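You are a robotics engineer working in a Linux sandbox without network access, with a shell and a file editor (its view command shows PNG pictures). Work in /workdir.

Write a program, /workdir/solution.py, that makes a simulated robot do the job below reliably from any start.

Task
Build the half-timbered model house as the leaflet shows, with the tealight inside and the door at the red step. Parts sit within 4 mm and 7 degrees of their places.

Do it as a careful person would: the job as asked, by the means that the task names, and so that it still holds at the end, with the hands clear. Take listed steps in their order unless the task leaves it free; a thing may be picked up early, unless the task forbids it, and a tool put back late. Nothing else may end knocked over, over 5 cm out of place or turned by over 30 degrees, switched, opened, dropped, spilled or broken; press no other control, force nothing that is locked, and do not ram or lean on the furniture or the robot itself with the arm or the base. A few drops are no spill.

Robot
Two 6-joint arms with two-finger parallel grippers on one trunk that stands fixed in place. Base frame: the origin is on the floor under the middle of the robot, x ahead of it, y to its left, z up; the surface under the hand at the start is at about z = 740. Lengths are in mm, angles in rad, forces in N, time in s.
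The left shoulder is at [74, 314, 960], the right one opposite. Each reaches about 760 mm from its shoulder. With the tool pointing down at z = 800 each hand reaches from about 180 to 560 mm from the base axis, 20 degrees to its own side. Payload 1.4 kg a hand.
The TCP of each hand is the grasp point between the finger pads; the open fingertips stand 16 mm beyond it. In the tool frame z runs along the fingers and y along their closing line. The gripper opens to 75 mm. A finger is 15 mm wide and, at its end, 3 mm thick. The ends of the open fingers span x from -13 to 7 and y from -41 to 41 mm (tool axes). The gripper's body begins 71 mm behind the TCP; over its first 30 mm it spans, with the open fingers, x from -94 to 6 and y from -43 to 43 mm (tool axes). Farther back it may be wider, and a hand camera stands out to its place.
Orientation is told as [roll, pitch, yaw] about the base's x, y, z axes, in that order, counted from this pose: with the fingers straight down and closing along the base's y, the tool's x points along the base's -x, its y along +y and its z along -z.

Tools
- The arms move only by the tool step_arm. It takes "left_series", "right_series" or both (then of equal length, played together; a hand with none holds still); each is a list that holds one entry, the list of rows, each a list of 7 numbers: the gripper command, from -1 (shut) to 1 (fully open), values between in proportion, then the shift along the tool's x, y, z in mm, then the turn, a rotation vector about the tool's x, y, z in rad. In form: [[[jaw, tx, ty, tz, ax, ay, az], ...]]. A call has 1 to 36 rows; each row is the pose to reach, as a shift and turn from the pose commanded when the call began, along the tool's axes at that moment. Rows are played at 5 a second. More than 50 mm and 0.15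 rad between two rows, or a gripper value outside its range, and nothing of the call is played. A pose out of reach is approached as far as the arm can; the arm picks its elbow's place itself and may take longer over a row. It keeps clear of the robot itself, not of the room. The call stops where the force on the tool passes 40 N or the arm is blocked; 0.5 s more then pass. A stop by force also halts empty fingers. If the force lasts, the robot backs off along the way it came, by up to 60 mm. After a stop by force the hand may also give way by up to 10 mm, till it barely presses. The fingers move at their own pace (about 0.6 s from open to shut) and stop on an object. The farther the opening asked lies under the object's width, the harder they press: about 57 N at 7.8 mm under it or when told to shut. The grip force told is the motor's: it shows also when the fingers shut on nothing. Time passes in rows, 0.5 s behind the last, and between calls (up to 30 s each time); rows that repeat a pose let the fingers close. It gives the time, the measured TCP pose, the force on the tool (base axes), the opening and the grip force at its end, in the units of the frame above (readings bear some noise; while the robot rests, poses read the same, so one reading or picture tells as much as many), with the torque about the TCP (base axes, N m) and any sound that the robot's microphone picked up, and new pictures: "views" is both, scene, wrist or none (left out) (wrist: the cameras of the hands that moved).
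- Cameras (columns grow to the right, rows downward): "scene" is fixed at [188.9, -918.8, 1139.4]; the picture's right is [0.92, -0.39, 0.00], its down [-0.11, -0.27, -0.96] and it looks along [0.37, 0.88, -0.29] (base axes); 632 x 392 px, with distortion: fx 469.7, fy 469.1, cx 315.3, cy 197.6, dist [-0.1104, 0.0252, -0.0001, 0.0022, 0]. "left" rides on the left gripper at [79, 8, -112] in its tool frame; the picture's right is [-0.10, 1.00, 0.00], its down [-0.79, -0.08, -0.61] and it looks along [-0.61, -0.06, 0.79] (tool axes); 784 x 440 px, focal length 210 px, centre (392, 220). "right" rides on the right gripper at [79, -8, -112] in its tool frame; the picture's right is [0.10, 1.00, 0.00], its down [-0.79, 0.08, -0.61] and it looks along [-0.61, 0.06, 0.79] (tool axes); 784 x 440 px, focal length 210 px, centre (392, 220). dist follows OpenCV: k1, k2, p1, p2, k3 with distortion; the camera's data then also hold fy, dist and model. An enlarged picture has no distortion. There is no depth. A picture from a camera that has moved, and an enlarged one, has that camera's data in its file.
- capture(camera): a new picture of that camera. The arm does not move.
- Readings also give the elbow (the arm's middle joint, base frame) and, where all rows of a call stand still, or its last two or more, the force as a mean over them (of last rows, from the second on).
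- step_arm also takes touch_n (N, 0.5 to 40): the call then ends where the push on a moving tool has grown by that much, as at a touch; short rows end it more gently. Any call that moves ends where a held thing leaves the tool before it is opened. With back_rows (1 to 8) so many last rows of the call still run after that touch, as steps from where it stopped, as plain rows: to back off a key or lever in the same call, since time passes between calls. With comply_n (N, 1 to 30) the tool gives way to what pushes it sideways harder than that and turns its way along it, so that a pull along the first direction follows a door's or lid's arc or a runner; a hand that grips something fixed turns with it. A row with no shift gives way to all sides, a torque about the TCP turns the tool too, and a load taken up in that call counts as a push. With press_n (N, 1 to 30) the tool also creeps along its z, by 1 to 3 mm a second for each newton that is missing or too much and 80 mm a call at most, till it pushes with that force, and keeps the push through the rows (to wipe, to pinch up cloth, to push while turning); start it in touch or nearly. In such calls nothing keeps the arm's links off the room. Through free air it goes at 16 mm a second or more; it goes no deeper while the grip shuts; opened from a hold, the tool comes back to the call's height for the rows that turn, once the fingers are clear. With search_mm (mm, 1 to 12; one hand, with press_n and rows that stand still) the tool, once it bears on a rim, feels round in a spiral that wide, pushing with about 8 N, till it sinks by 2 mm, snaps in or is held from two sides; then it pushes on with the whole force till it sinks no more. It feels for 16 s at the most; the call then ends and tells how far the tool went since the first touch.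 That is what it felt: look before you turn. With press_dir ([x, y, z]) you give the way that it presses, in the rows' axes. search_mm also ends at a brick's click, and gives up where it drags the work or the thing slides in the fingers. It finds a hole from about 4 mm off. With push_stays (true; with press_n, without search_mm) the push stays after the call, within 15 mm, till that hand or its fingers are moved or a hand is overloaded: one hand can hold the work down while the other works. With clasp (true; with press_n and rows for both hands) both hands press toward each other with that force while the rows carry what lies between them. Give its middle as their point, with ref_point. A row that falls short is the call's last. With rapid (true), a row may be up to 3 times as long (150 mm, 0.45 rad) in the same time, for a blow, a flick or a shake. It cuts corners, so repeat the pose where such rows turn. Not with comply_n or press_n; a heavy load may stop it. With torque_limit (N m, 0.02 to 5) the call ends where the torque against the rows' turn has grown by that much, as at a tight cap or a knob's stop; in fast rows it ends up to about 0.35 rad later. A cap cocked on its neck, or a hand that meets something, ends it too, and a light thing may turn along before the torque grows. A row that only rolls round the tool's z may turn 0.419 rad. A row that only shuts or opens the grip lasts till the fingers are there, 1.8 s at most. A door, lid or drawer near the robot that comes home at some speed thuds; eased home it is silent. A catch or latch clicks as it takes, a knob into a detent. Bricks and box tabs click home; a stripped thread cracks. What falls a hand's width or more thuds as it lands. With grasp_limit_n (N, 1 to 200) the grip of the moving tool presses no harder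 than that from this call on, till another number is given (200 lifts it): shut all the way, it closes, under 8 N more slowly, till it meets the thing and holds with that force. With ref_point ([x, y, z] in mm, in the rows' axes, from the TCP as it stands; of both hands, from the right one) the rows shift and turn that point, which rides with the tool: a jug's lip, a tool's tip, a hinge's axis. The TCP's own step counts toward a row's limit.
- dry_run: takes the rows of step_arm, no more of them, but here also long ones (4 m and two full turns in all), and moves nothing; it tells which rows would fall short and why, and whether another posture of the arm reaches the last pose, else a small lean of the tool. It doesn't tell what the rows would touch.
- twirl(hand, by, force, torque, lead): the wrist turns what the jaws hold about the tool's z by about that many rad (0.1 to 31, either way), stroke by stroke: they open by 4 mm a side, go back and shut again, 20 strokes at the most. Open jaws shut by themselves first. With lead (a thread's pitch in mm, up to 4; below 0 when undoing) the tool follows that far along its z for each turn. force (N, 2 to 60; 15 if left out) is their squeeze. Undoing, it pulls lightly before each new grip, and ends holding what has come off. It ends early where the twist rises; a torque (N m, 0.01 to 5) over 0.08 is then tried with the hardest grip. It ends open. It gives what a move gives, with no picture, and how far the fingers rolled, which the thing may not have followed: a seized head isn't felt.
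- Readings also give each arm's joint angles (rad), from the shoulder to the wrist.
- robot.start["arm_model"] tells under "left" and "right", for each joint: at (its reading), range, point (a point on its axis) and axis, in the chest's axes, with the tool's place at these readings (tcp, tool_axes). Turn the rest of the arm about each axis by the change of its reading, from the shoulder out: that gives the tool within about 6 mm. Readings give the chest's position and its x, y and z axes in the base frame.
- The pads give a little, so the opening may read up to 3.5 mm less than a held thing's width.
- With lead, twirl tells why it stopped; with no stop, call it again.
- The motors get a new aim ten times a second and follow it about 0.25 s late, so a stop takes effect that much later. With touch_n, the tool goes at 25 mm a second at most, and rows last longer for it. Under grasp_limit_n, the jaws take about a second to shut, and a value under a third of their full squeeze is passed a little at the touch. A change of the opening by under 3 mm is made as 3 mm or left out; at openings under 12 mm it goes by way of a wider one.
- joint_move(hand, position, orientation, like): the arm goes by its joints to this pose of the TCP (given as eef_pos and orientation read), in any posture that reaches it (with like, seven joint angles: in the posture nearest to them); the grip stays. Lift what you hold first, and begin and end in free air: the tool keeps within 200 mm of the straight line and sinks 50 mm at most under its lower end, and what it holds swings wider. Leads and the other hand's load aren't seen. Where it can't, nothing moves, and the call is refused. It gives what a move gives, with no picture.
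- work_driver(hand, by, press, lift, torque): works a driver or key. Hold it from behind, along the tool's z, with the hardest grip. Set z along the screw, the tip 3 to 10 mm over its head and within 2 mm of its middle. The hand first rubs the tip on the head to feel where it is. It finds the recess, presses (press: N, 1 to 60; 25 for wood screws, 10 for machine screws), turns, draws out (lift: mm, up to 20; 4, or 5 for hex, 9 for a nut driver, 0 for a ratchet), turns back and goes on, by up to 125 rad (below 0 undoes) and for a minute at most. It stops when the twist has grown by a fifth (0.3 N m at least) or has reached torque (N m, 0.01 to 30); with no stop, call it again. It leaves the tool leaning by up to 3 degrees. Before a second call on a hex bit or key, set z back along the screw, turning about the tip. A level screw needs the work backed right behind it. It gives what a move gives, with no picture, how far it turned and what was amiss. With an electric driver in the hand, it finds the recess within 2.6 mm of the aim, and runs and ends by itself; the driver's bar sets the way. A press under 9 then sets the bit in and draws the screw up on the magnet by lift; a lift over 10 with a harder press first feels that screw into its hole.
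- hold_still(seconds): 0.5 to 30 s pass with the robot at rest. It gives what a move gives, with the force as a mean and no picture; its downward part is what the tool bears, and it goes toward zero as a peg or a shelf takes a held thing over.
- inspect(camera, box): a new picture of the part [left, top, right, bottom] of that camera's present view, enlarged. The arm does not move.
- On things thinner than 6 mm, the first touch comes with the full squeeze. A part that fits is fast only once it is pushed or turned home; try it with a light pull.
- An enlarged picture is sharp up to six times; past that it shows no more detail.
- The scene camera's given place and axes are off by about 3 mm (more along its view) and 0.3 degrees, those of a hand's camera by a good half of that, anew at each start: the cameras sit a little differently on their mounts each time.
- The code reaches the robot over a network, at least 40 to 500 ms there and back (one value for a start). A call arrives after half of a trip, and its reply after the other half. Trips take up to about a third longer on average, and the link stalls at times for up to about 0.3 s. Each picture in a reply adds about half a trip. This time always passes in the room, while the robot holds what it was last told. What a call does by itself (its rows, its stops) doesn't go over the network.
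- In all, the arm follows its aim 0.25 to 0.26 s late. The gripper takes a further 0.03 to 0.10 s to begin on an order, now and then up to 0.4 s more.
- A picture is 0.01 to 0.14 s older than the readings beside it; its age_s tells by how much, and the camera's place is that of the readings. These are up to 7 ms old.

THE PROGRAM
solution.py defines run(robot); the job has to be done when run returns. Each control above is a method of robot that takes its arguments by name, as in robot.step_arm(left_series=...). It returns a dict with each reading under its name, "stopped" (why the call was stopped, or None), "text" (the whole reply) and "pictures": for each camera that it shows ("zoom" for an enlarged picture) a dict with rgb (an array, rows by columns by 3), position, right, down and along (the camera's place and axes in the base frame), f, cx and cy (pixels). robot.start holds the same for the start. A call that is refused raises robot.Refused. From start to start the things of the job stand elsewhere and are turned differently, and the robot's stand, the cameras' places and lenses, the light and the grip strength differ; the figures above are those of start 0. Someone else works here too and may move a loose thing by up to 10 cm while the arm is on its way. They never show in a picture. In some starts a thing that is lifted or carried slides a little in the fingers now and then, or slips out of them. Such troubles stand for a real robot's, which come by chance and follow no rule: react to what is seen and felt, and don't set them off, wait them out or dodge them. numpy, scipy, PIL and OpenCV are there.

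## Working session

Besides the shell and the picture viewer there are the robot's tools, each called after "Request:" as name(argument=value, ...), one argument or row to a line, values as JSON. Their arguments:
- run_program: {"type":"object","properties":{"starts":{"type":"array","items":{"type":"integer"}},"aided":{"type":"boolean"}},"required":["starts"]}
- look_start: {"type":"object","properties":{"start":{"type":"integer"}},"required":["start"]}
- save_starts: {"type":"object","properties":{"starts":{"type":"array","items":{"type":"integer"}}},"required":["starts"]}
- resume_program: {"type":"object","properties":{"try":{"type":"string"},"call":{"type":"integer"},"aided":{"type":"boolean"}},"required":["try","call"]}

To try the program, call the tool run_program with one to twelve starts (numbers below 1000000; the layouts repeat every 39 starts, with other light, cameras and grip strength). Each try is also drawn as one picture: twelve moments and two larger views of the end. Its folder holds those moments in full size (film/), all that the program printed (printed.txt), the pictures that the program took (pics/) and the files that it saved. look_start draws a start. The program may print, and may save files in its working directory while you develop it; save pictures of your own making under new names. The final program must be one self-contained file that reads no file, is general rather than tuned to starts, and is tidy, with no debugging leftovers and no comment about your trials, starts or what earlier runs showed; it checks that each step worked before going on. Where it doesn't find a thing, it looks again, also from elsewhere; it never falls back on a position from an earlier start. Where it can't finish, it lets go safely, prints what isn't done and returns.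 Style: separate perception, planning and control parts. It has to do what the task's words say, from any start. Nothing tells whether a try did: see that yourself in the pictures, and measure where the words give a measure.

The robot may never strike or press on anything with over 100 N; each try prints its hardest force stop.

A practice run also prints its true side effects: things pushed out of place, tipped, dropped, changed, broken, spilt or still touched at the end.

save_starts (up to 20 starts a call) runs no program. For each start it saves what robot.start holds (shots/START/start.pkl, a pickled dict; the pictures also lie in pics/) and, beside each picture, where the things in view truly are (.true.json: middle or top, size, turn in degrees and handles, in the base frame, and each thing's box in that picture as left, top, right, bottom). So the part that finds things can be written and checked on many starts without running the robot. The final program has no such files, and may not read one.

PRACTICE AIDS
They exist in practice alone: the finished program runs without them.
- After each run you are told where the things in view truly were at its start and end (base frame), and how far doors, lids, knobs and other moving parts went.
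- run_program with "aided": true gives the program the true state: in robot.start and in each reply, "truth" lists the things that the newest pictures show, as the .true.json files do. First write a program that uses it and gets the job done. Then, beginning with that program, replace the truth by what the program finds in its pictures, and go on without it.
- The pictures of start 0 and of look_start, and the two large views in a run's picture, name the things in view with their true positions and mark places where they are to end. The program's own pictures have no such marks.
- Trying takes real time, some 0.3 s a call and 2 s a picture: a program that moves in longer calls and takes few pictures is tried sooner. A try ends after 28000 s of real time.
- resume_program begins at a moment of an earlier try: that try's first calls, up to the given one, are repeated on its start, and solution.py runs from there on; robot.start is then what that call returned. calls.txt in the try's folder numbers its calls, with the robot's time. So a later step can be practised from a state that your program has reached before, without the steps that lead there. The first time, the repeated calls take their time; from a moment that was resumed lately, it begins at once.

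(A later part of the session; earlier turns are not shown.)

```bash
cd /workdir && cat src/00_head.py src/10_geometry.py src/20_parts.py
```

```text
"""Builds the half-timbered model house with two camera-guided arms."""

import os

os.environ.setdefault("OPENBLAS_NUM_THREADS", "1")

import contextlib
import functools
import itertools

import cv2
import numpy as np
from scipy.optimize import linear_sum_assignment
from scipy.sparse.csgraph import dijkstra
from scipy.spatial.transform import Rotation

# ======================================================================
# Geometry: poses are 4 x 4 matrices, lengths mm, angles rad
# ======================================================================

DEG = np.pi / 180
UP = np.array([0.0, 0.0, 1.0])


def rot_about(axis, angle):
    i, j = (axis + 1) % 3, (axis + 2) % 3
    out = np.zeros(np.shape(angle) + (3, 3))
    out[..., axis, axis] = 1
    out[..., i, i] = out[..., j, j] = np.cos(angle)
    out[..., j, i] = np.sin(angle)
    out[..., i, j] = -out[..., j, i]
    return out


rot_x, rot_y, rot_z = (functools.partial(rot_about, axis) for axis in range(3))


def rot_exp(vector):
    return cv2.Rodrigues(np.array(vector, float))[0]


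def rot_log(matrix):
    return Rotation.from_matrix(matrix).as_rotvec()


def pose(position=(0, 0, 0), rotation=np.eye(3)):
    """One pose, or a stack of them; most functions here take either."""
    out = np.zeros(np.broadcast_shapes(np.shape(position)[:-1], rotation.shape[:-2]) + (4, 4))
    out[..., :3, :3], out[..., :3, 3], out[..., 3, 3] = rotation, position, 1
    return out


def flat_pose(x, y, z, yaw):
    return pose((x, y, z), rot_z(yaw))


def inverse(t):
    back = np.swapaxes(t[..., :3, :3], -1, -2)
    return pose(-(back @ t[..., :3, 3:])[..., 0], back)


def apply(t, points):
    moved = np.asarray(points, float) @ np.swapaxes(t[..., :3, :3], -1, -2)
    return moved + (t[..., None, :3, 3] if np.ndim(points) > 1 else t[..., :3, 3])


def shifted(t, offset):
    return pose(t[..., :3, 3] + offset, t[..., :3, :3])


def turned_about(t, point, rotation):
    return pose(point, rotation) @ shifted(t, -np.asarray(point))


def twist_pose(twist):
    """The pose of a small motion given as shift and rotation vector."""
    return pose(twist[:3], rot_exp(twist[3:]))


def pose_twist(t):
    return np.r_[t[:3, 3], rot_log(t[:3, :3])]


def blend(a, b, share):
    turn = rot_exp(share * rot_log(a[:3, :3].T @ b[:3, :3]))
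    return pose(a[:3, 3] + share * (b[:3, 3] - a[:3, 3]), a[:3, :3] @ turn)


def gap(a, b):
    """Distance and angle between two poses."""
    cos = (np.trace(a[:3, :3].T @ b[:3, :3]) - 1) / 2
    return np.linalg.norm(a[:3, 3] - b[:3, 3]), np.arccos(np.clip(cos, -1, 1))


def skew(v):
    return np.array([[0, -v[2], v[1]], [v[2], 0, -v[0]], [-v[1], v[0], 0]])


def adjoint(t):
    """Takes a twist in the frame t to the frame that t is given in."""
    out = np.zeros((6, 6))
    out[:3, :3] = out[3:, 3:] = t[:3, :3]
    out[:3, 3:] = skew(t[:3, 3]) @ t[:3, :3]
    return out


def yaw_of(t):
    return np.arctan2(t[1, 0] - t[0, 1], t[0, 0] + t[1, 1])


def wrap(angle, period=2 * np.pi):
    return (angle + period / 2) % period - period / 2


def unit(v):
    return v / np.maximum(np.linalg.norm(v, axis=-1, keepdims=True), 1e-12)


def spread(*deviations):
    """A diagonal covariance."""
    return np.diag(np.square(np.hstack(deviations).astype(float)))


class Solid:
    """A convex body spanned between two outlines with equally many corners."""

    def __init__(self, lower, upper, colour):
        n = len(lower)
        self.corners = np.vstack([lower, upper]).astype(float)
        self.colour = colour
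        faces = [list(range(n)), list(range(n, 2 * n))]
        faces += [[i, (i + 1) % n, n + (i + 1) % n, n + i] for i in range(n)]
        middle = self.corners.mean(0)
        planes, self.faces = [], faces
        for face in faces:
            ring = self.corners[face] - self.corners[face].mean(0)
            normal = unit(np.cross(ring, np.roll(ring, -1, 0)).sum(0))
            normal *= np.sign(normal @ (self.corners[face].mean(0) - middle))
            planes.append(np.r_[normal, (self.corners[face] @ normal).max()])
        self.planes = np.array(planes)
        self.edges = []  # two corners and the two faces that meet there
        for i in range(n):
            j = (i + 1) % n
            self.edges += [(i, j, 0, 2 + i), (n + i, n + j, 1, 2 + i), (j, n + j, 2 + i, 2 + j)]


def prism(outline, low, high, colour, axis=2):
    """An outline in the other two axes, drawn out along one axis."""
    outline = np.array(outline, float)
    return Solid(np.insert(outline, axis, low, 1), np.insert(outline, axis, high, 1), colour)


def rectangle(x0, x1, y0, y1):
    return [(x0, y0), (x1, y0), (x1, y1), (x0, y1)]


def circle(radius, x=0.0, y=0.0, sides=16):
    angles = np.arange(sides) * 2 * np.pi / sides
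    radius = radius * (1 + (np.pi / sides) ** 2 / 3)
    return np.c_[x + radius * np.cos(angles), y + radius * np.sin(angles)]


def block(x0, x1, y0, y1, z0, z1, colour):
    return prism(rectangle(x0, x1, y0, y1), z0, z1, colour)


def taper(lower, upper, z0, z1, colour):
    return Solid(np.insert(np.array(lower, float), 2, z0, 1),
                 np.insert(np.array(upper, float), 2, z1, 1), colour)


class Shape:
    """A union of solids, with points along the edges that a camera can see on it."""

    def __init__(self, solids):
        self.solids = solids
        self.planes = np.vstack([s.planes for s in solids])
        counts = [len(s.planes) for s in solids]
        self.first = np.r_[0, np.cumsum(counts)[:-1]]
        self.colours = np.array([s.colour for s in solids])
        self.corners = np.vstack([s.corners for s in solids])
        self.low, self.high = self.corners.min(0), self.corners.max(0)
        self.middle = (self.low + self.high) / 2
        self.radius = np.linalg.norm(self.corners - self.middle, axis=1).max()

    def depths(self, points):
        """How far each point lies outside each solid (a lower bound; below 0 inside)."""
        heights = points @ self.planes[:, :3].T - self.planes[:, 3]
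        return np.maximum.reduceat(heights, self.first, axis=1)

    def cast(self, origin, rays):
        """Where rays first meet the shape, in ray lengths, and the colour there."""
        slope = (rays @ self.planes[:, :3].T).astype(np.float32)
        slope[np.abs(slope) < 1e-9] = 1e-9
        reach = (self.planes[:, 3] - self.planes[:, :3] @ origin).astype(np.float32) / slope
        enter = np.maximum.reduceat(np.where(slope < 0, reach, -np.inf), self.first, axis=1)
        leave = np.minimum.reduceat(np.where(slope > 0, reach, np.inf), self.first, axis=1)
        enter[(enter > leave) | (enter < 0)] = np.inf
        nearest = enter.argmin(1)
        return enter[np.arange(len(rays)), nearest], self.colours[nearest]

    def outline(self):
        """Edge points: place, direction, the normals beside them and the length that each stands for."""
        rows = []
        for solid in self.solids:
            for a, b, left, right in solid.edges:
                span = solid.corners[b] - solid.corners[a]
                length = np.linalg.norm(span)
                if length < 0.5:
                    continue
                count = max(1, int(length / 0.8))
                points = solid.corners[a] + np.outer((np.arange(count) + 0.5) / count, span)
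                same = np.r_[span / length, solid.planes[left, :3], solid.planes[right, :3], length / count]
                rows.append(np.c_[points, np.tile(same, (count, 1))])
        rows = np.vstack(rows)
        across = np.cross(rows[:, 3:6], rows[:, 6:9])
        buried = np.ones(len(rows), bool)
        for angle in (np.arange(8) + 0.5) * np.pi / 4:
            probe = rows[:, :3] + 0.2 * (np.cos(angle) * rows[:, 6:9] + np.sin(angle) * across)
            buried &= self.depths(probe).min(1) < 0
        rows = rows[~buried]
        _, single = np.unique(np.round(rows[:, :3] / 0.25 + 0.137), axis=0, return_index=True)
        return rows[np.sort(single)]

    def probes(self):
        """Points along the edges, close enough together to find where two shapes meet."""
        points = [np.linspace(s.corners[a], s.corners[b], int(np.linalg.norm(s.corners[a] - s.corners[b]) / 7) + 2)
                  for s in self.solids for a, b, _, _ in s.edges]
        points = np.unique(np.round(np.vstack(points), 1), axis=0)
        return points[self.depths(points).min(1) > -0.5]

    def skin(self):
        """Points strewn over the surface: place, normal, colour and the area that each stands for."""
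        rng, rows = np.random.default_rng(0), []
        for solid in self.solids:
            for face, plane in zip(solid.faces, solid.planes):
                first, *rest = solid.corners[face]
                for b, c in zip(rest, rest[1:]):
                    area = np.linalg.norm(np.cross(b - first, c - first)) / 2
                    count = int(area / 25) + 1
                    points = rng.dirichlet([1, 1, 1], count) @ np.array([first, b, c])
                    rows.append(np.c_[points, np.tile(np.r_[plane[:3], solid.colour, area / count], (count, 1))])
        rows = np.vstack(rows)
        return rows[self.depths(rows[:, :3] + 0.005 * rows[:, 3:6]).min(1) > 0]

    def cover(self):
        """A few points that stand for the whole surface."""
        points = np.vstack([self.corners, self.probes, self.skin[:, :3]])
        return points[np.unique(np.floor(points / 16), axis=0, return_index=True)[1]]


class Group:
    """Shapes that are taken as one rigid body, each with its pose in the group's frame."""

    def __init__(self, members):
        self.members = members
        self.corners = np.vstack([apply(place, shape.corners) for shape, place in members])

    def posed(self, place):
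        return [(shape, place @ inner) for shape, inner in self.members]

    def gather(self, name, vectors):
        """The members' rows of this name in the group's frame; the last column tells the member."""
        blocks = []
        for number, (shape, place) in enumerate(self.members):
            rows = getattr(shape, name).copy()
            for k in range(0, 3 * vectors + 3, 3):
                rows[:, k:k + 3] = rows[:, k:k + 3] @ place[:3, :3].T
            rows[:, :3] += place[:3, 3]
            blocks.append(np.c_[rows, np.full(len(rows), number)])
        return np.vstack(blocks)

    def outline(self):
        return self.gather("outline", 3)

    def skin(self):
        return self.gather("skin", 1)
# ======================================================================
# The kit: what each part looks like, where it can be held, where it goes
# ======================================================================

COLOURS = {
    "unknown": (0, 0, 0), "hand": (30, 30, 30), "table": (70, 86, 64), "wood": (150, 115, 76),
    "stone": (82, 77, 71), "red": (108, 40, 31), "brass": (110, 78, 20), "dark": (14, 11, 9),
    "timber": (52, 37, 29), "plaster": (135, 130, 118), "brick": (104, 62, 45),
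    "green": (40, 80, 55), "blue": (38, 67, 117), "yellow": (157, 137, 71),
}
(UNKNOWN, HAND, TABLE, WOOD, STONE, RED, BRASS, DARK, TIMBER, PLASTER, BRICK, GREEN, BLUE,
 YELLOW) = range(len(COLOURS))

TABLE_Z = 740.0
BOARD_Z = 24.0
FRAME_Z = BOARD_Z + 78.0
GABLE_Z = FRAME_Z + 14.5
RIDGE_Z = GABLE_Z + 66.0
CHIMNEY_Z = RIDGE_Z + 22.0
SOCKETS = [(x, y) for x in (-75, 0, 75) for y in (-45, 45)]
ROOT_HALF = np.sqrt(0.5)


class Kind:
    """A kind of thing. A hold is a pad point, the closing direction, the width and a cost."""

    def __init__(self, name, solids, hull=None, turns=1, holds=(), depth=0.0, stand=0.0):
        self.name = name
        self.shape = Shape(solids)
        self.hull = self.shape if hull is None else Shape(hull)
        self.turns = [flat_pose(0, 0, 0, 2 * np.pi * k / turns) for k in range(turns)]
        self.holds = holds
        self.depth = depth  # how far it is guided, along its own z, on the way into its place
        self.stand = stand  # height of its origin over the table when it stands upright


def bar(a, b, width):
    """The outline of a strip between two points."""
    a, b = np.array(a, float), np.array(b, float)
    side = unit(np.array([a[1] - b[1], b[0] - a[0]])) * width / 2
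    return [a - side, b - side, b + side, a + side]


def plinth_kind():
    hull = [block(-104.5, 104.5, -74.6, 74.6, 0, 12, STONE), block(-88, 88, -58, 58, 12, BOARD_Z, WOOD),
            block(-59.8, -15.2, -72.8, -58, 12, 20.5, RED)]
    outer, inner = circle(22.8, sides=14), circle(20, sides=14)
    ring = [prism([outer[k - 1], outer[k], inner[k], inner[k - 1]], BOARD_Z, 27.3, BRASS) for k in range(14)]
    holes = [block(x - 6.45, x + 6.45, y - 6.45, y + 6.45, BOARD_Z - 0.3, BOARD_Z + 0.02, DARK)
             for x, y in SOCKETS]
    return Kind("plinth", hull + ring + holes, hull + [prism(circle(23.1, sides=8), BOARD_Z, 28, BRASS)])


def tealight_kind():
    body = prism(circle(19, sides=32), 0, 18.2, PLASTER)
    flame = [taper(circle(2.9, sides=10), circle(3.9, sides=10), 18.2, 22.5, BRASS),
             taper(circle(3.9, sides=10), circle(1.1, sides=10), 22.5, 32.5, BRASS)]
    hull = [prism(circle(18.8, sides=12), 0, 18.2, PLASTER), block(-3.5, 3.5, -3.5, 3.5, 18.2, 33, BRASS)]
    holds = [((0, 0, z), angle, 38, cost) for angle in np.arange(12) * np.pi / 12
             for z, cost in ((16.0, 0.0), (19.0, 0.6))]
    return Kind("tealight", [body] + flame, hull, 12, holds, 3.0)


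def post_kind(name, peg, corner):
    if corner:
        body = [(-10, 6, -10, 6), (6, 10, -10, -3.6), (-10, -3.6, 6, 10), (3.6, 10, 3.6, 10)]
    else:
        body = [(-6, 6, -3.6, 3.6), (-10, 10, 3.6, 10), (-10, 10, -10, -3.6)]
    tenon = block(-5.8, 5.8, -5.8, 5.8, -11, 0, TIMBER)
    top = 78 + peg
    solids = [block(*sides, 0, 78, TIMBER) for sides in body] + [
        tenon, prism(circle(3.9, sides=12), 78, top - 2, WOOD),
        taper(circle(3.9, sides=12), circle(2.7, sides=12), top - 2, top, WOOD)]
    hull = [block(-10, 10, -10, 10, 0, 78, TIMBER), tenon, prism(circle(4, sides=6), 78, top, WOOD)]
    holds = [((0, 0, z), angle, 20, cost) for angle in (0, np.pi / 2) for z, cost in ((60, 0.0), (68, 0.2))]
    return Kind(name, solids, hull, 1 if corner else 2, holds, 11.0, 11.0)


def panel_kind(name, half, ground, prints):
    solids = [block(-half, half, -2.98, 2.98, 0, 77, WOOD), block(0.02 - half, half - 0.02, -3, 3, 0.02, 76.98, ground)]
    solids += [prism(outline, -3.01 - 0.01 * k, 3.01 + 0.01 * k, colour, 1)
               for k, (outline, colour) in enumerate(prints)]
    holds = [((x, 0, z), np.pi / 2, 6, abs(x) / 40 + cost) for x in (0, -8, 8, -15, 15)
             for z, cost in ((62, 0.0), (69, 0.4))]
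    return Kind(name, solids, [block(-half, half, -3, 3, 0, 77, ground)], 2, holds, 78.0)


def braces(half):
    return [(bar((-half * side, 2.5), (half * side, 74.5), 6.8), TIMBER) for side in (-1, 1)]


def frame_kind():
    beams = [block(-85, 85, 35, 55, 0, 14.5, TIMBER), block(-85, 85, -55, -35, 0, 14.5, TIMBER)]
    beams += [block(x - 10, x + 10, -35, 35, 0, 14.5, TIMBER) for x in (-75, 0, 75)]
    holes = [prism(circle(4.55, x, y, 12), 14.2, 14.52, DARK) for x, y in SOCKETS]
    holds = [((0, y, z), 0, 20, abs(y) / 20 + cost) for y in (0, -12, 12) for z, cost in ((11.5, 0.0), (14.5, 0.6))]
    return Kind("timber frame", beams + holes, beams, 2, holds, 26.0)


def gable_kind():
    beam = block(-10, 10, -80, 80, 0, 12, TIMBER)
    wall = prism([(-70, 12), (70, 12), (16, 66), (-16, 66)], -4, 4, PLASTER, 0)
    extras, prints = [], [rectangle(-3.3, 3.3, 12, 65.98), rectangle(-40, 40, 34, 39.8)]
    for s in (-1, 1):
        extras.append(prism([(7.5 * s, 66), (16 * s, 66), (7.5 * s, 74.3)], -4, 4, TIMBER, 0))
        extras.append(prism([(70 * s, 12), (80 * s, 12), (75 * s, 17)], -10, 10, TIMBER, 0))
        prints.append([(60.3 * s, 12), (69.9 * s, 12), (15.9 * s, 65.98), (6.3 * s, 65.98)])
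    prints = [prism(outline, -4.02, 4.02, TIMBER, 0) for outline in prints]
    holds = [((0, 0, z), 0, 8, cost) for z, cost in ((50, 0.0), (58, 0.3))]
    return Kind("gable", [beam, wall] + extras + prints, [beam, wall] + extras, 2, holds, 11.5)


def ridge_kind():
    hull = [block(-100, 100, -6.9, 6.9, 0, 22, TIMBER),
            taper(rectangle(-68, 68, -6, 6), rectangle(-70.4, 70.4, -6, 6), -6, 0, TIMBER),
            block(-4, 4, -4, 4, 22, 30, WOOD)]
    tip = taper(rectangle(-4, 4, -4, 4), rectangle(-2.8, 2.8, -2.8, 2.8), 30, 32, WOOD)
    holds = [((0, 0, z), np.pi / 2, 13.8, cost) for z, cost in ((12, 0.0), (17, 0.3))]
    holds += [((0, 0, z), 0, 8, cost) for z, cost in ((32.5, 1.2), (34.5, 1.6))]
    return Kind("ridge beam", hull + [tip], hull + [tip], 2, holds, 8.3, 6.0)


def roof_kind():
    def at(x, up, back=0.0):
        """A point of the dormer, up its front and back from it."""
        return x, -25.6 + ROOT_HALF * (up + back), 6 + ROOT_HALF * (up - back)

    def pane(half, low, high, proud, colour):
        outline = rectangle(-half, half, low, high)
        return Solid([at(*p, -proud) for p in outline], [at(*p, 0.2) for p in outline], colour)

    front = [(-13.1, 29.5), (13.1, 29.5), (0, 41.9)]
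    hull = [block(-100, 100, -42.75, 42.75, 0, 6, RED),
            prism([at(0, 0)[1:], at(0, 29.5)[1:], at(0, 29.5, 29.5)[1:]], -13.1, 13.1, PLASTER, 0),
            Solid([at(*p, 0.05) for p in front], [at(*p, p[1]) for p in front], RED)]
    prints = [Solid([at(*p) for p in front], [at(*p, 0.05) for p in front], PLASTER),
              pane(7.8, 7.7, 27.4, 0.02, TIMBER), pane(6.0, 9.5, 25.6, 0.04, YELLOW)]
    holds = [((0, -4.7, z), 0, 26.2, cost) for z, cost in ((16.5, 0.0), (19, 0.4))]
    return Kind("roof half", hull + prints, hull, 1, holds, 7.0, 5.5)


def chimney_kind():
    solids = [block(-11.8, 11.8, -11.8, 11.8, 0, 34.5, BRICK), block(-13.7, 13.7, -13.7, 13.7, 34.5, 37.5, STONE)]
    holds = [((0, 0, z), angle, 27.4, cost) for angle in (0, np.pi / 2) for z, cost in ((29, 0.0),)]
    return Kind("chimney", solids, solids, 4, holds, 10.0)


PLINTH, TEALIGHT, FRAME = plinth_kind(), tealight_kind(), frame_kind()
GABLE, RIDGE, ROOF, CHIMNEY = gable_kind(), ridge_kind(), roof_kind(), chimney_kind()
CORNER_POST, WALL_POST = post_kind("corner post", 25, True), post_kind("wall post", 13, False)
PLASTER_PANEL = panel_kind("plaster panel", 30.9, PLASTER,
                           braces(28.5) + [(rectangle(-30.85, 30.85, 35.4, 41.6), TIMBER)])
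BRICK_PANEL = panel_kind("brick panel", 38.45, BRICK, braces(36))
DOOR_PANEL = panel_kind("door panel", 30.9, PLASTER,
                        [(rectangle(-21, 21, 0.1, 66.7), TIMBER), (rectangle(-18, 18, 0.1, 63.4), GREEN)])
WINDOW_PANEL = panel_kind("window panel", 30.9, PLASTER,
                          [(rectangle(-24.7, 24.7, 25.5, 64), BLUE), (rectangle(-12.5, 12.5, 28.5, 61.5), YELLOW),
                           (rectangle(-30.85, 30.85, 20.5, 25.5), TIMBER)])
POST_RACK = Kind("post rack", [block(-75, 75, -48, 48, 0, 16.7, WOOD)])
PANEL_RACK = Kind("panel rack", [block(-100, 100, -61, 61, 0, 16.7, WOOD)])
RACK_DEPTH = 13.0
LOPSIDED = (PLINTH, ROOF, POST_RACK)  # these look nearly the same when turned half round
TABLE_TOP = Shape([block(-3000, 3000, -3000, 3000, TABLE_Z - 30, TABLE_Z, TABLE)])

RACKED = {
    POST_RACK: [(kind, flat_pose(x, y, 17, yaw * DEG)) for kind, x, y, yaw in (
        (CORNER_POST, -52, 26, 0), (CORNER_POST, 0, 26, -90), (CORNER_POST, 52, 26, 0),
        (CORNER_POST, -52, -26, -90), (WALL_POST, 0, -26, 0), (WALL_POST, 52, -26, -90))],
    PANEL_RACK: [(kind, pose((x, y, 4))) for kind, x, y in (
        (DOOR_PANEL, -54, -46), (WINDOW_PANEL, 54, -46), (PLASTER_PANEL, -54, 0),
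        (PLASTER_PANEL, 54, 0), (BRICK_PANEL, -54, 46), (BRICK_PANEL, 54, 46))],
}


def roof_seat(yaw):
    """A roof half lies on the gables' slopes with its eave against their stops."""
    eave = pose((0, -70, GABLE_Z + 12), rot_x(45 * DEG))
    return flat_pose(0, 0, 0, yaw) @ eave @ pose((0, 42.75, 0))


# The leaflet's steps: the parts of each, with their places on the plinth.
LEAFLET = [
    [(TEALIGHT, pose((0, 0, BOARD_Z)))],
    [(CORNER_POST, flat_pose(x, y, BOARD_Z, yaw * DEG))
     for x, y, yaw in ((-75, -45, 0), (75, -45, 90), (75, 45, 180), (-75, 45, -90))],
    [(WALL_POST, pose((0, y, BOARD_Z))) for y in (-45, 45)],
    [(PLASTER_PANEL, pose((x, 45, BOARD_Z))) for x in (-37.5, 37.5)],
    [(BRICK_PANEL, flat_pose(x, 0, BOARD_Z, 90 * DEG)) for x in (-75, 75)],
    [(WINDOW_PANEL, pose((37.5, -45, BOARD_Z))), (DOOR_PANEL, pose((-37.5, -45, BOARD_Z)))],
    [(FRAME, pose((0, 0, FRAME_Z)))],
    [(GABLE, pose((x, 0, GABLE_Z))) for x in (-75, 75)],
    [(RIDGE, pose((0, 0, RIDGE_Z)))],
    [(ROOF, roof_seat(yaw)) for yaw in (0, np.pi)],
    [(CHIMNEY, pose((0, 0, CHIMNEY_Z)))],
]
```

```bash
cd /workdir && cat src/25_arm.py src/30_vision.py src/35_search.py
```

```text
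# ======================================================================
# The robot: kinematics and bodies. Side is +1 for the right arm, -1 for the left
# ======================================================================

JOINT_LOW = np.array([-1.7, -0.9, 0.44, -1.52, 0.3, -2.04])
JOINT_HIGH = np.array([1.7, 1.9, 2.7, 1.52, 2.84, 2.04])
UPPER_ARM, FOREARM, ELBOW_SET, WRIST, WRIST_SKEW = 264.0, 245.0, 60.0, 73.5, 0.0058
TCP = np.array([44.0, 0.0, 166.8])
FINGERS_DOWN = np.diag([-1.0, 1.0, -1.0])
PAD = 8.0  # from the TCP to the middle of the part of the fingers that grips
FULL_OPENING = 75.0


def arm_base(side):
    return np.array([60.0, -300.0 * side, 960.0])


def chain(q, side):
    """A point on each joint's axis, the axes, and the tool's pose."""
    turn = rot_z(side * q[..., 0])
    points, axes = [arm_base(side) + 0 * turn[..., 0]], [side * turn[..., 2]]
    point = points[0] + 20 * turn[..., 0]
    for angle, link in ((q[..., 1], (0, 0, UPPER_ARM)), (q[..., 2], (-ELBOW_SET, 0, FOREARM)),
                        (q[..., 3] + WRIST_SKEW, (0, 0, WRIST))):
        points.append(point)
        axes.append(turn[..., 1])
        turn = turn @ rot_y(angle)
        point = point + turn @ link
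    axes.append(side * turn[..., 0])
    turn = turn @ rot_x(side * (q[..., 4] - np.pi / 2))
    axes.append(side * turn[..., 2])
    turn = turn @ rot_z(side * q[..., 5])
    return np.stack(points + [point, point], -2), np.stack(axes, -2), pose(point + turn @ TCP, turn)


def forward(q, side):
    return chain(q, side)[2]


def tool_jacobian(q, side):
    """Speed and spin of the TCP for each joint, in the base's axes."""
    points, axes, tool = chain(q, side)
    return np.vstack([np.cross(axes, tool[:3, 3] - points).T, axes.T])


def joints_for(tools, side):
    """Joint angles for tool poses; a pose out of reach gets a straight elbow."""
    turn = tools[..., :3, :3]
    centre = tools[..., :3, 3] - turn @ TCP - arm_base(side)
    swing = np.arctan2(centre[..., 1], centre[..., 0])
    cos, sin = np.cos(swing)[..., None], np.sin(swing)[..., None]
    outward = cos * turn[..., 0, :] + sin * turn[..., 1, :]
    across = cos * turn[..., 1, :] - sin * turn[..., 0, :]
    pitch = np.arctan2(outward[..., 2], turn[..., 2, 2]) % (2 * np.pi)
    cos, sin = np.cos(pitch), np.sin(pitch)
    first = cos[..., None] * outward - sin[..., None] * turn[..., 2, :]
    tilt = np.arcsin(np.clip(-across[..., 2], -1, 1))
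    roll = np.arctan2(-first[..., 1], first[..., 0])
    out = np.hypot(centre[..., 0], centre[..., 1]) - 20 - WRIST * sin
    up = centre[..., 2] - WRIST * cos
    lower = np.hypot(FOREARM, ELBOW_SET)
    bend_cos = (out ** 2 + up ** 2 - UPPER_ARM ** 2 - lower ** 2) / (2 * UPPER_ARM * lower)
    bend = np.arccos(np.clip(bend_cos, -1, 1))
    shoulder = np.arctan2(out, up) - np.arctan2(lower * np.sin(bend), UPPER_ARM + lower * np.cos(bend))
    elbow = bend + np.arctan2(ELBOW_SET, FOREARM)
    return np.stack([side * swing, shoulder, elbow, pitch - shoulder - elbow - WRIST_SKEW,
                     side * tilt + np.pi / 2, side * roll], -1)


def joint_room(q):
    """How far the joints stay from the limits that they work well within (below 0: beyond)."""
    return np.minimum(q - JOINT_LOW, JOINT_HIGH - q).min(-1)


def finger_shape(sign, grow=0.0):
    sections = [(16 + grow, -7, 7, 3), (0, -17, 7.5, 6.5), (-27, -41, 9, 13), (-48, -76, 10, 21), (-62, -96, 10, 25)]
    outlines = [rectangle(x0 - grow, x1 + grow, -sign * grow, sign * (thick + grow)) for _, x0, x1, thick in sections]
    return Shape([taper(outlines[k + 1], outlines[k], sections[k + 1][0], sections[k][0], HAND)
                  for k in range(len(sections) - 1)])


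FINGERS = {sign: finger_shape(sign) for sign in (-1, 1)}
FINGER_SHADES = {sign: finger_shape(sign, 1.5) for sign in (-1, 1)}
PALM = Shape([block(-96, 10, -48, 48, -92, -62, HAND), prism(circle(30, -44, 0, 8), -167, -92, HAND),
              block(-92, -68, -25, 25, -122, -92, HAND)])
CAMERA_MOUNT = Shape([block(72, 102, -23, 23, -138, -106, HAND), block(-20, 72, -15, 15, -133, -117, HAND)])


def hand_bodies(opening, fingers=FINGERS):
    """The hand's shapes with their poses in the tool's frame; the fingers come first."""
    return [(fingers[s], pose((0, s * opening / 2, 0))) for s in (-1, 1)] + [(PALM, np.eye(4)), (CAMERA_MOUNT, np.eye(4))]


def link_balls(points):
    """Centres of balls that cover the arm between its joints, from the shoulder to the wrist."""
    shares = np.r_[np.arange(0, 2, 0.2), 2, 2.5, 3]
    return np.maximum(1 - np.abs(shares[:, None] - np.arange(4)), 0) @ points[..., 1:5, :]
# ======================================================================
# Perception: fitting a known shape to the edges in a picture
# ======================================================================

LOG_COLOURS = np.log(np.array(list(COLOURS.values()), float) + 10)


class Picture:
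    """A pinhole picture; pixel coordinates count from the middle of the first pixel."""

    def __init__(self, data):
        self.rgb = np.ascontiguousarray(data["rgb"])
        self.f = float(data["f"])
        self.centre = np.array([data["cx"], data["cy"]]) - 0.5
        self.size = np.array(self.rgb.shape[1::-1])
        axes = np.c_[data["right"], data["down"], data["along"]]
        self.told = pose(data["position"], Rotation.from_matrix(axes).as_matrix())
        self.light = cv2.GaussianBlur(self.rgb.astype(np.float32) + 10, (0, 0), 0.7)
        self.logs = np.log(self.light)

    def project(self, points):
        return self.f * points[..., :2] / np.maximum(points[..., 2:], 1e-3) + self.centre

    def rays(self, pixels):
        return np.c_[(pixels - self.centre) / self.f, np.ones(len(pixels))]

    def shows(self, pixels, margin=3):
        u, v = pixels[..., 0], pixels[..., 1]
        return (u > margin) & (v > margin) & (u < self.size[0] - 1 - margin) & (v < self.size[1] - 1 - margin)


def sample(image, pixels):
    grid = np.ascontiguousarray(pixels, np.float32)
    return cv2.remap(image, grid, None, cv2.INTER_LINEAR, borderMode=cv2.BORDER_REPLICATE)


def cast_scene(scene, rays):
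    """Depth and colour along camera rays, for shapes posed in the camera's frame."""
    depth = np.full(len(rays), np.inf)
    colour = np.full(len(rays), UNKNOWN)
    ways = unit(rays)
    for shape, place in scene:
        middle = apply(place, shape.middle)
        near = np.flatnonzero(middle @ middle - np.maximum(ways @ middle, 0) ** 2 < shape.radius ** 2)
        if len(near):
            reach, hit = shape.cast(inverse(place)[:3, 3], rays[near] @ place[:3, :3])
            first = reach < depth[near]
            depth[near[first]], colour[near[first]] = reach[first], hit[first]
    return depth, colour


class Edges:
    """The edge points of a group that a picture should show, and what it shows beside them."""

    def __init__(self, picture, group, place, others, count=500):
        rows = group.outline
        sight = rows[:, :3] - inverse(place)[:3, 3]
        left, right = (sight * rows[:, 6:9]).sum(1) < 0, (sight * rows[:, 9:12]).sum(1) < 0
        sharp = (rows[:, 6:9] * rows[:, 9:12]).sum(1) < 0.85
        points = apply(place, rows[:, :3])
        keep = np.where(sharp, left | right, left ^ right) & (points[:, 2] > 25)
        keep &= picture.shows(picture.project(points))
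        rows, points = rows[keep], points[keep]
        pixels = picture.project(points)
        along = picture.project(points + rows[:, 3:6] @ place[:3, :3].T * 0.1) - pixels
        lengths = np.linalg.norm(along, axis=1) * 10 * rows[:, 12]
        self.pitch = max(3.0, lengths.sum() / (2 * count))
        keep = np.diff(np.floor(np.r_[0, np.cumsum(lengths)] / self.pitch)) > 0
        rows, points, pixels, along = rows[keep], points[keep], pixels[keep], unit(along[keep])
        normals = np.c_[-along[:, 1], along[:, 0]]

        beside = np.vstack([pixels, pixels - 1.5 * normals, pixels + 1.5 * normals])
        depth, colour = cast_scene(group.posed(place) + others, picture.rays(beside))
        depth, colour = depth.reshape(3, -1), colour.reshape(3, -1)
        bend = np.abs(points[:, 2] / depth[1] + points[:, 2] / depth[2] - 2) * picture.f
        keep = (depth[0] > points[:, 2] - 0.4) & ((colour[1] != colour[2]) | (bend > 0.3))
        keep &= (colour[1:] != HAND).all(0)

        self.picture = picture
        self.rows, self.pixels, self.normals = rows[keep], pixels[keep], normals[keep]
        self.colours = colour[1:, keep]
        self.contrast = LOG_COLOURS[self.colours[1]] - LOG_COLOURS[self.colours[0]]
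        self.contrast[(self.colours == UNKNOWN).any(0)] = 0
        points = points[keep]
        self.gradient = picture.f / points[:, 2:] * np.c_[
            self.normals, -(self.normals * points[:, :2]).sum(1) / points[:, 2]] @ place[:3, :3]
        self.jacobian = np.c_[self.gradient, np.cross(self.rows[:, :3], self.gradient)]
        self.trust = np.clip(np.linalg.norm(self.contrast, axis=1) / 0.6, 0.35, 1.0)

    def evidence(self, reach, near=False):
        """How much the picture looks like each edge, from -reach to reach pixels across it."""
        steps = np.arange(-reach - 2, reach + 3)
        line = self.pixels[:, None] + steps[:, None] * self.normals[:, None]
        along = np.c_[self.normals[:, 1], -self.normals[:, 0]][:, None]
        profile = sum(sample(self.picture.light, line + k * along) for k in (-2.4, -1.2, 0, 1.2, 2.4))
        # A logarithm draws an edge toward its dark side, so an edge that is near gets one fixed scale.
        profile = profile / profile[:, reach - 2:reach + 7].mean(1, keepdims=True) if near else np.log(profile)
        change = profile[:, 2:] - profile[:, :-2]
        change = (change[:, :-2] + 2 * change[:, 1:-1] + change[:, 2:]) / 3

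        # Shade changes brightness but not hue, so the two are judged apart.
        bright = change.mean(2)
        hue = change - bright[..., None]
        want_bright = self.contrast.mean(1)
        want_hue = self.contrast - want_bright[:, None]
        hue_size = np.linalg.norm(want_hue, axis=1)[:, None]
        hue_match = np.einsum("nkc,nc->nk", hue, unit(want_hue))
        sure = np.clip(np.abs(want_bright) / 0.6, 0, 1)[:, None]
        signed = bright * np.sign(want_bright)[:, None]
        strength = np.maximum(signed, -signed * (1 - sure))
        by_hue = np.clip(hue_size / 0.25, 0, 1)
        strength = np.maximum(strength * (1 - 0.6 * by_hue) + 2.5 * by_hue * hue_match, 0)
        strength *= self.picture.shows(line[:, 2:-2], 1)
        return strength


def find_peaks(strength, most=4):
    """The strongest local maxima of each row: sub-pixel offsets from its middle, and merits."""
    a, b, c = strength[:, :-2], strength[:, 1:-1], strength[:, 2:]
    height = np.where((b > a) & (b >= c), b, 0)
    order = np.argsort(-height, axis=1)[:, :most]
    a, b, c, height = (np.take_along_axis(v, order, 1) for v in (a, b, c, height))
    offset = order + 1 - strength.shape[1] // 2 + 0.5 * (a - c) / np.minimum(a - 2 * b + c, -1e-6)
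    merit = height ** 2 / (height ** 2 + 0.07 ** 2) * np.sqrt(height / (height[:, :1] + 1e-6))
    return np.where(height > 0, offset, 1e3), merit


def search_twist(edges, covariance, mean, rng):
    """The small motion that lays the most edges on the picture's, by a narrowing random search."""
    root = np.linalg.cholesky(covariance + 1e-12 * np.eye(6))
    sway = np.linalg.norm(edges.jacobian @ root, axis=1)
    reach = int(np.clip(3 * np.percentile(sway, 90) + 4, 6, 90))
    strength = edges.evidence(reach)
    crest = strength >= cv2.dilate(strength, np.ones((1, 5), np.uint8))
    merit = np.where(crest, strength ** 2 / (strength ** 2 + 0.1 ** 2), 0) * edges.trust[:, None]
    pick = np.arange(0, len(merit), max(1, len(merit) // 220))
    merit, effect, start = merit[pick], edges.jacobian[pick] @ root, edges.jacobian[pick] @ mean
    sizes, axes = np.linalg.eigh(effect.T @ effect / len(pick))
    steps = np.arange(merit.shape[1])
    tries = rng.normal(size=(2500, 6)) * 1.15
    tries[0] = 0
    blur = max(1.2, np.median(sway) / 3.5)
    while True:
        field = np.zeros((len(merit), len(steps) + 2))
        for k in range(-int(2.5 * blur), int(2.5 * blur) + 1):
            moved = merit[:, np.clip(steps + k, 0, len(steps) - 1)]
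            field[:, 1:-1] = np.maximum(field[:, 1:-1], moved * np.exp(-0.5 * (k / blur) ** 2))
        for _ in range(2):
            at = np.clip(np.rint(tries @ effect.T + start).astype(int) + reach + 1, 0, len(steps) + 1)
            score = field[np.arange(len(pick)), at].mean(1) - 0.004 * (tries ** 2).sum(1)
            best = tries[np.argsort(-score)[:60]]
            jitter = np.minimum(0.6 * blur / np.sqrt(np.maximum(sizes, 1e-9)), 0.45)
            tries = np.vstack([best, np.repeat(best, 14, 0) + rng.normal(size=(840, 6)) * jitter @ axes.T])
        if blur <= 1.2:
            return mean + root @ best[0]
        blur = max(1.2, blur / 1.8)


class Fit:
    """A shape's pose in the camera's frame, with what the edges alone tell of it."""

    def __init__(self, place, edges=None, information=None, pull=None, quality=0.0):
        self.place, self.edges, self.quality = place, edges, quality
        self.information, self.pull = information, pull  # for a twist in the shape's frame
        self.count = 0 if edges is None else len(edges.pixels)


def fit_edges(picture, group, guess, covariance, others, start=None):
    """Refines a guessed pose in the camera's frame, where the others may hide parts of the group."""
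    rng = np.random.default_rng(0)
    prior = np.linalg.inv(covariance + np.diag([1e-6] * 3 + [1e-10] * 3))
    place = guess if start is None else start

    for stage in range(2 if start is None else 0):
        edges = Edges(picture, group, place, others)
        if len(edges.pixels) < 12:
            return Fit(guess)
        room = covariance
        if stage:
            room = np.linalg.inv(prior + edges.jacobian.T @ edges.jacobian / len(edges.pixels) / 12)
        place = place @ twist_pose(search_twist(edges, room, np.zeros(6), rng))

    for widths in ((2.5, 1.8, 1.3), (1.3, 1.0, 0.8), (0.8, 0.8, 0.8)):
        edges = Edges(picture, group, place, others)
        if len(edges.pixels) < 12:
            return Fit(guess)
        offsets, merits = find_peaks(edges.evidence(7, True))
        drift = pose_twist(inverse(guess) @ place)
        twist = np.zeros(6)
        for width in widths:
            miss = offsets - (edges.jacobian @ twist)[:, None]
            odds = merits * np.exp(-0.5 * (miss / width) ** 2)
            share = odds / (odds.sum(1, keepdims=True) + 0.12)
            weight = edges.trust * min(1.0, edges.pitch / 12) / max(0.5, width * 0.6) ** 2
            information = edges.jacobian.T @ (edges.jacobian * (weight * share.sum(1))[:, None])
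            pull = edges.jacobian.T @ (weight * (share * offsets).sum(1))
            twist = np.linalg.solve(information + prior, pull - prior @ drift)
        place = place @ twist_pose(twist)
    edges.miss, edges.match = (share * miss).sum(1) / (share.sum(1) + 1e-9), share.sum(1)
    edges.found = (merits * np.exp(-0.5 * (miss / 1.2) ** 2)).max(1)
    quality = float(edges.found @ edges.trust / edges.trust.sum())
    return Fit(place, edges, information, pull - information @ twist, quality)
# ======================================================================
# Perception: finding things on the table by their colours
# ======================================================================

# Redness, blueness and brightness (logarithms, against the table's), and how far each may stray.
TINTS = {
    TABLE: ((0.00, 0.00, -0.10), (0.06, 0.07, 0.80)),
    WOOD: ((0.37, -0.11, 0.24), (0.06, 0.06, 0.50)),
    STONE: ((0.20, 0.14, -0.11), (0.045, 0.05, 0.35)),
    RED: ((0.90, -0.01, -0.17), (0.11, 0.08, 0.40)),
    BRASS: ((0.42, -0.52, -0.10), (0.10, 0.25, 0.50)),
    DARK: ((0.35, -0.05, -1.00), (0.14, 0.16, 0.50)),
    TIMBER: ((0.37, 0.04, -0.53), (0.08, 0.07, 0.40)),
    PLASTER: ((0.19, 0.13, 0.55), (0.045, 0.06, 0.40)),
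    BRICK: ((0.58, -0.04, -0.07), (0.11, 0.07, 0.45)),
    GREEN: ((-0.36, -0.10, -0.25), (0.12, 0.07, 0.45)),
    BLUE: ((-0.24, 0.70, 0.00), (0.14, 0.16, 0.45)),
    YELLOW: ((0.30, -0.28, 0.48), (0.07, 0.15, 0.45)),
}
HIDDEN_MATCH = np.uint8(80)  # what a point counts for where it can't be seen


def tints_of(logs):
    return np.stack([logs[..., 0] - logs[..., 1], logs[..., 2] - logs[..., 1], (logs[..., 0] + logs[..., 1] + logs[..., 2]) / 3], -1)


def table_tint(picture):
    """The tint of the green table top, which takes out a camera's colour cast."""
    tints = tints_of(picture.logs[::4, ::4]).reshape(-1, 3)
    greenness = -tints[:, 0] - tints[:, 1]
    tint = np.median(tints[greenness > np.percentile(greenness, 70)], 0)
    for _ in range(4):
        tint = np.median(tints[np.linalg.norm(tints[:, :2] - tint[:2], axis=1) < 0.12], 0)
    return tint


def silhouette(picture, bodies, grow=0):
    """The pixels that shapes cover, which are posed in the camera's frame."""
    mask = np.zeros(picture.size[::-1], np.uint8)
    for shape, place in bodies:
        for solid in shape.solids:
            corners = apply(place, solid.corners)
            if corners[:, 2].min() > 5:
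                pixels = np.clip(picture.project(corners), -5000, 5000)
                cv2.fillConvexPoly(mask, cv2.convexHull(np.rint(pixels).astype(np.int32)), 1)
    return cv2.dilate(mask, np.ones((2 * grow + 1,) * 2, np.uint8)) > 0


class Template:
    """Coloured points on a group that rests on the table, and bare table around it."""

    def __init__(self, group, rest, period, count=150):
        rng = np.random.default_rng(0)
        skin = group.skin
        points, normals = apply(rest, skin[:, :3]), skin[:, 3:6] @ rest[:3, :3].T
        odds = skin[:, 7] * (normals[:, 2] > -0.3) * np.where(normals[:, 2] > 0.5, 1.0, 0.6)
        for shape, place in group.posed(rest):
            odds *= shape.depths(apply(inverse(place), points + 0.3 * normals)).min(1) > 0
        colours = skin[:, 6].astype(int)
        odds /= np.sqrt(np.bincount(colours, odds)[colours] + 1e-9)
        chosen = np.searchsorted(np.cumsum(odds), (np.arange(count) + 0.5) / count * odds.sum())
        rim = cv2.convexHull(apply(rest, group.corners)[:, :2].astype(np.float32))[:, 0]
        sides = np.roll(rim, -1, 0) - rim
        lengths = np.linalg.norm(sides, axis=1)
        side = np.searchsorted(np.cumsum(lengths), (np.arange(count // 4) + 0.5) / (count // 4) * lengths.sum())
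        outward = unit(np.c_[sides[side, 1], -sides[side, 0]])
        around = rim[side] + rng.random((len(side), 1)) * sides[side] + 7 * outward
        self.rest, self.period, self.count = rest, period, count
        points = np.vstack([points[chosen], np.c_[around, np.full(len(side), TABLE_Z)]])
        self.points = np.float32(np.c_[points, np.ones(len(points))])
        self.normals = np.float32(np.vstack([normals[chosen], np.c_[outward, np.full(len(side), 0.3)]]))
        self.colours = np.int32(np.r_[colours[chosen], np.full(len(side), TABLE)])


class ColourView:
    """How well each pixel of a picture matches each colour of the kit, in 255ths."""

    def __init__(self, picture, tint):
        self.picture, self.camera, self.covered, self.marks = picture, None, None, None
        tints = cv2.split(tints_of(picture.logs) - tint.astype(np.float32))
        self.match = np.zeros((len(COLOURS),) + tints[0].shape, np.uint8)
        for colour, (means, strays) in TINTS.items():
            miss = sum(np.square((tint - mean) / stray) for tint, mean, stray in zip(tints, means, strays))
            self.match[colour] = 255 * np.exp(-0.25 * miss)
        self.bare = cv2.morphologyEx(self.match[TABLE], cv2.MORPH_CLOSE, np.ones((3, 3), np.uint8)) > 60
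        self.match[TABLE] = 255 * self.bare

    def aim(self, camera, covered):
        """Takes the camera's pose, and the pixels that are explained already."""
        self.camera, self.covered = camera, covered
        marks = np.where(covered, HIDDEN_MATCH, self.match)
        self.marks = np.pad(marks, ((0, 0), (1, 1), (1, 1)), constant_values=HIDDEN_MATCH)

    def scores(self, template, tries):
        """How well the template matches at each x, y and yaw."""
        cos, sin = np.cos(tries[:, 2]), np.sin(tries[:, 2])
        places = np.zeros((len(tries), 3, 4))
        places[:, 0, 0], places[:, 0, 1], places[:, 1, 0], places[:, 1, 1], places[:, 2, 2] = cos, -sin, sin, cos, 1
        places[:, :, 3] = np.c_[tries[:, :2], np.zeros(len(tries))] - self.camera[:3, 3]
        sight = np.einsum("nij,ni->nj", places[:, :, :3], unit(places[:, :, 3] + (0, 0, TABLE_Z)))
        weights = np.sqrt(np.maximum(np.float32(-sight) @ template.normals.T, 0))
        (cx, cy), f = self.picture.centre + 1.5, self.picture.f
        lens = np.float32(np.array([[f, 0, cx], [0, f, cy], [0, 0, 1]]) @ self.camera[:3, :3].T @ places)
        u, v, depth = (lens[:, k] @ template.points.T for k in range(3))
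        depth = np.maximum(depth, 1)
        _, height, width = self.marks.shape
        spots = np.clip(v / depth, 0, height - 1).astype(np.int32) * width + np.clip(u / depth, 0, width - 1).astype(np.int32)
        match = self.marks.ravel()[spots + template.colours * (height * width)] * weights
        on, around = (match[:, part].sum(1) / (255 * weights[:, part].sum(1) + 1e-6)
                      for part in (slice(template.count), slice(template.count, None)))
        return on * (0.3 + 0.7 * around)

    def seeds(self, template, rng):
        """Random poses that each lay one point of the template on a pixel of its colour."""
        bare = np.float32(self.bare[::2, ::2])
        amid_table = np.minimum(2 * cv2.blur(bare, (31, 31)), 1) ** 2 * (1 - bare)
        tries = []
        for colour in np.unique(template.colours[:template.count]):
            odds = np.cumsum(np.float32(self.match[colour, ::2, ::2]) ** 2 * amid_table * ~self.covered[::2, ::2], dtype=float)
            points = np.repeat(template.points[template.colours == colour], 40, 0)
            spots = np.minimum(np.searchsorted(odds, rng.random(len(points)) * odds[-1]), len(odds) - 1)
            rays = self.picture.rays(2.0 * np.c_[spots % bare.shape[1], spots // bare.shape[1]]) @ self.camera[:3, :3].T
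            reach = (points[:, 2] - self.camera[2, 3]) / np.minimum(rays[:, 2], -0.05)
            hits = self.camera[:2, 3] + rays[:, :2] * reach[:, None]
            yaws = rng.random(len(points)) * 2 * np.pi
            arms = (points[:, 0] + 1j * points[:, 1]) * np.exp(1j * yaws)
            tries.append(np.c_[hits[:, 0] - arms.real, hits[:, 1] - arms.imag, yaws])
        return np.vstack(tries)

    def search(self, template, allowed):
        """The best matching poses, among the positions that the function allows."""
        rng = np.random.default_rng(0)
        tries = self.seeds(template, rng)
        size = np.linalg.norm(template.points[:, :2], axis=1).max()
        for keep, step in ((24, 0.14), (14, 0.08), (10, 0.05), (8, 0.025), (3, 0.0)):
            tries = tries[allowed(tries[:, :2])]
            if not len(tries):
                return []
            scores, best = self.scores(template, tries), []
            while len(best) < keep and scores.max() > 0:
                top = scores.argmax()
                best.append(np.r_[tries[top], scores[top]])
                turned = np.abs(wrap(tries[:, 2] - tries[top, 2], template.period))
                scores[np.hypot(*(tries[:, :2] - tries[top, :2]).T) + size * turned < 0.5 * size] = 0
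            best = np.array(best).reshape(-1, 4)
            jitter = rng.normal(size=(50 * len(best), 3)) * step * np.array([size, size, 1.5])
            tries = np.vstack([best[:, :3], np.repeat(best[:, :3], 50, 0) + jitter])
        return [(score, flat_pose(x, y, 0, yaw) @ template.rest) for x, y, yaw, score in best]
```

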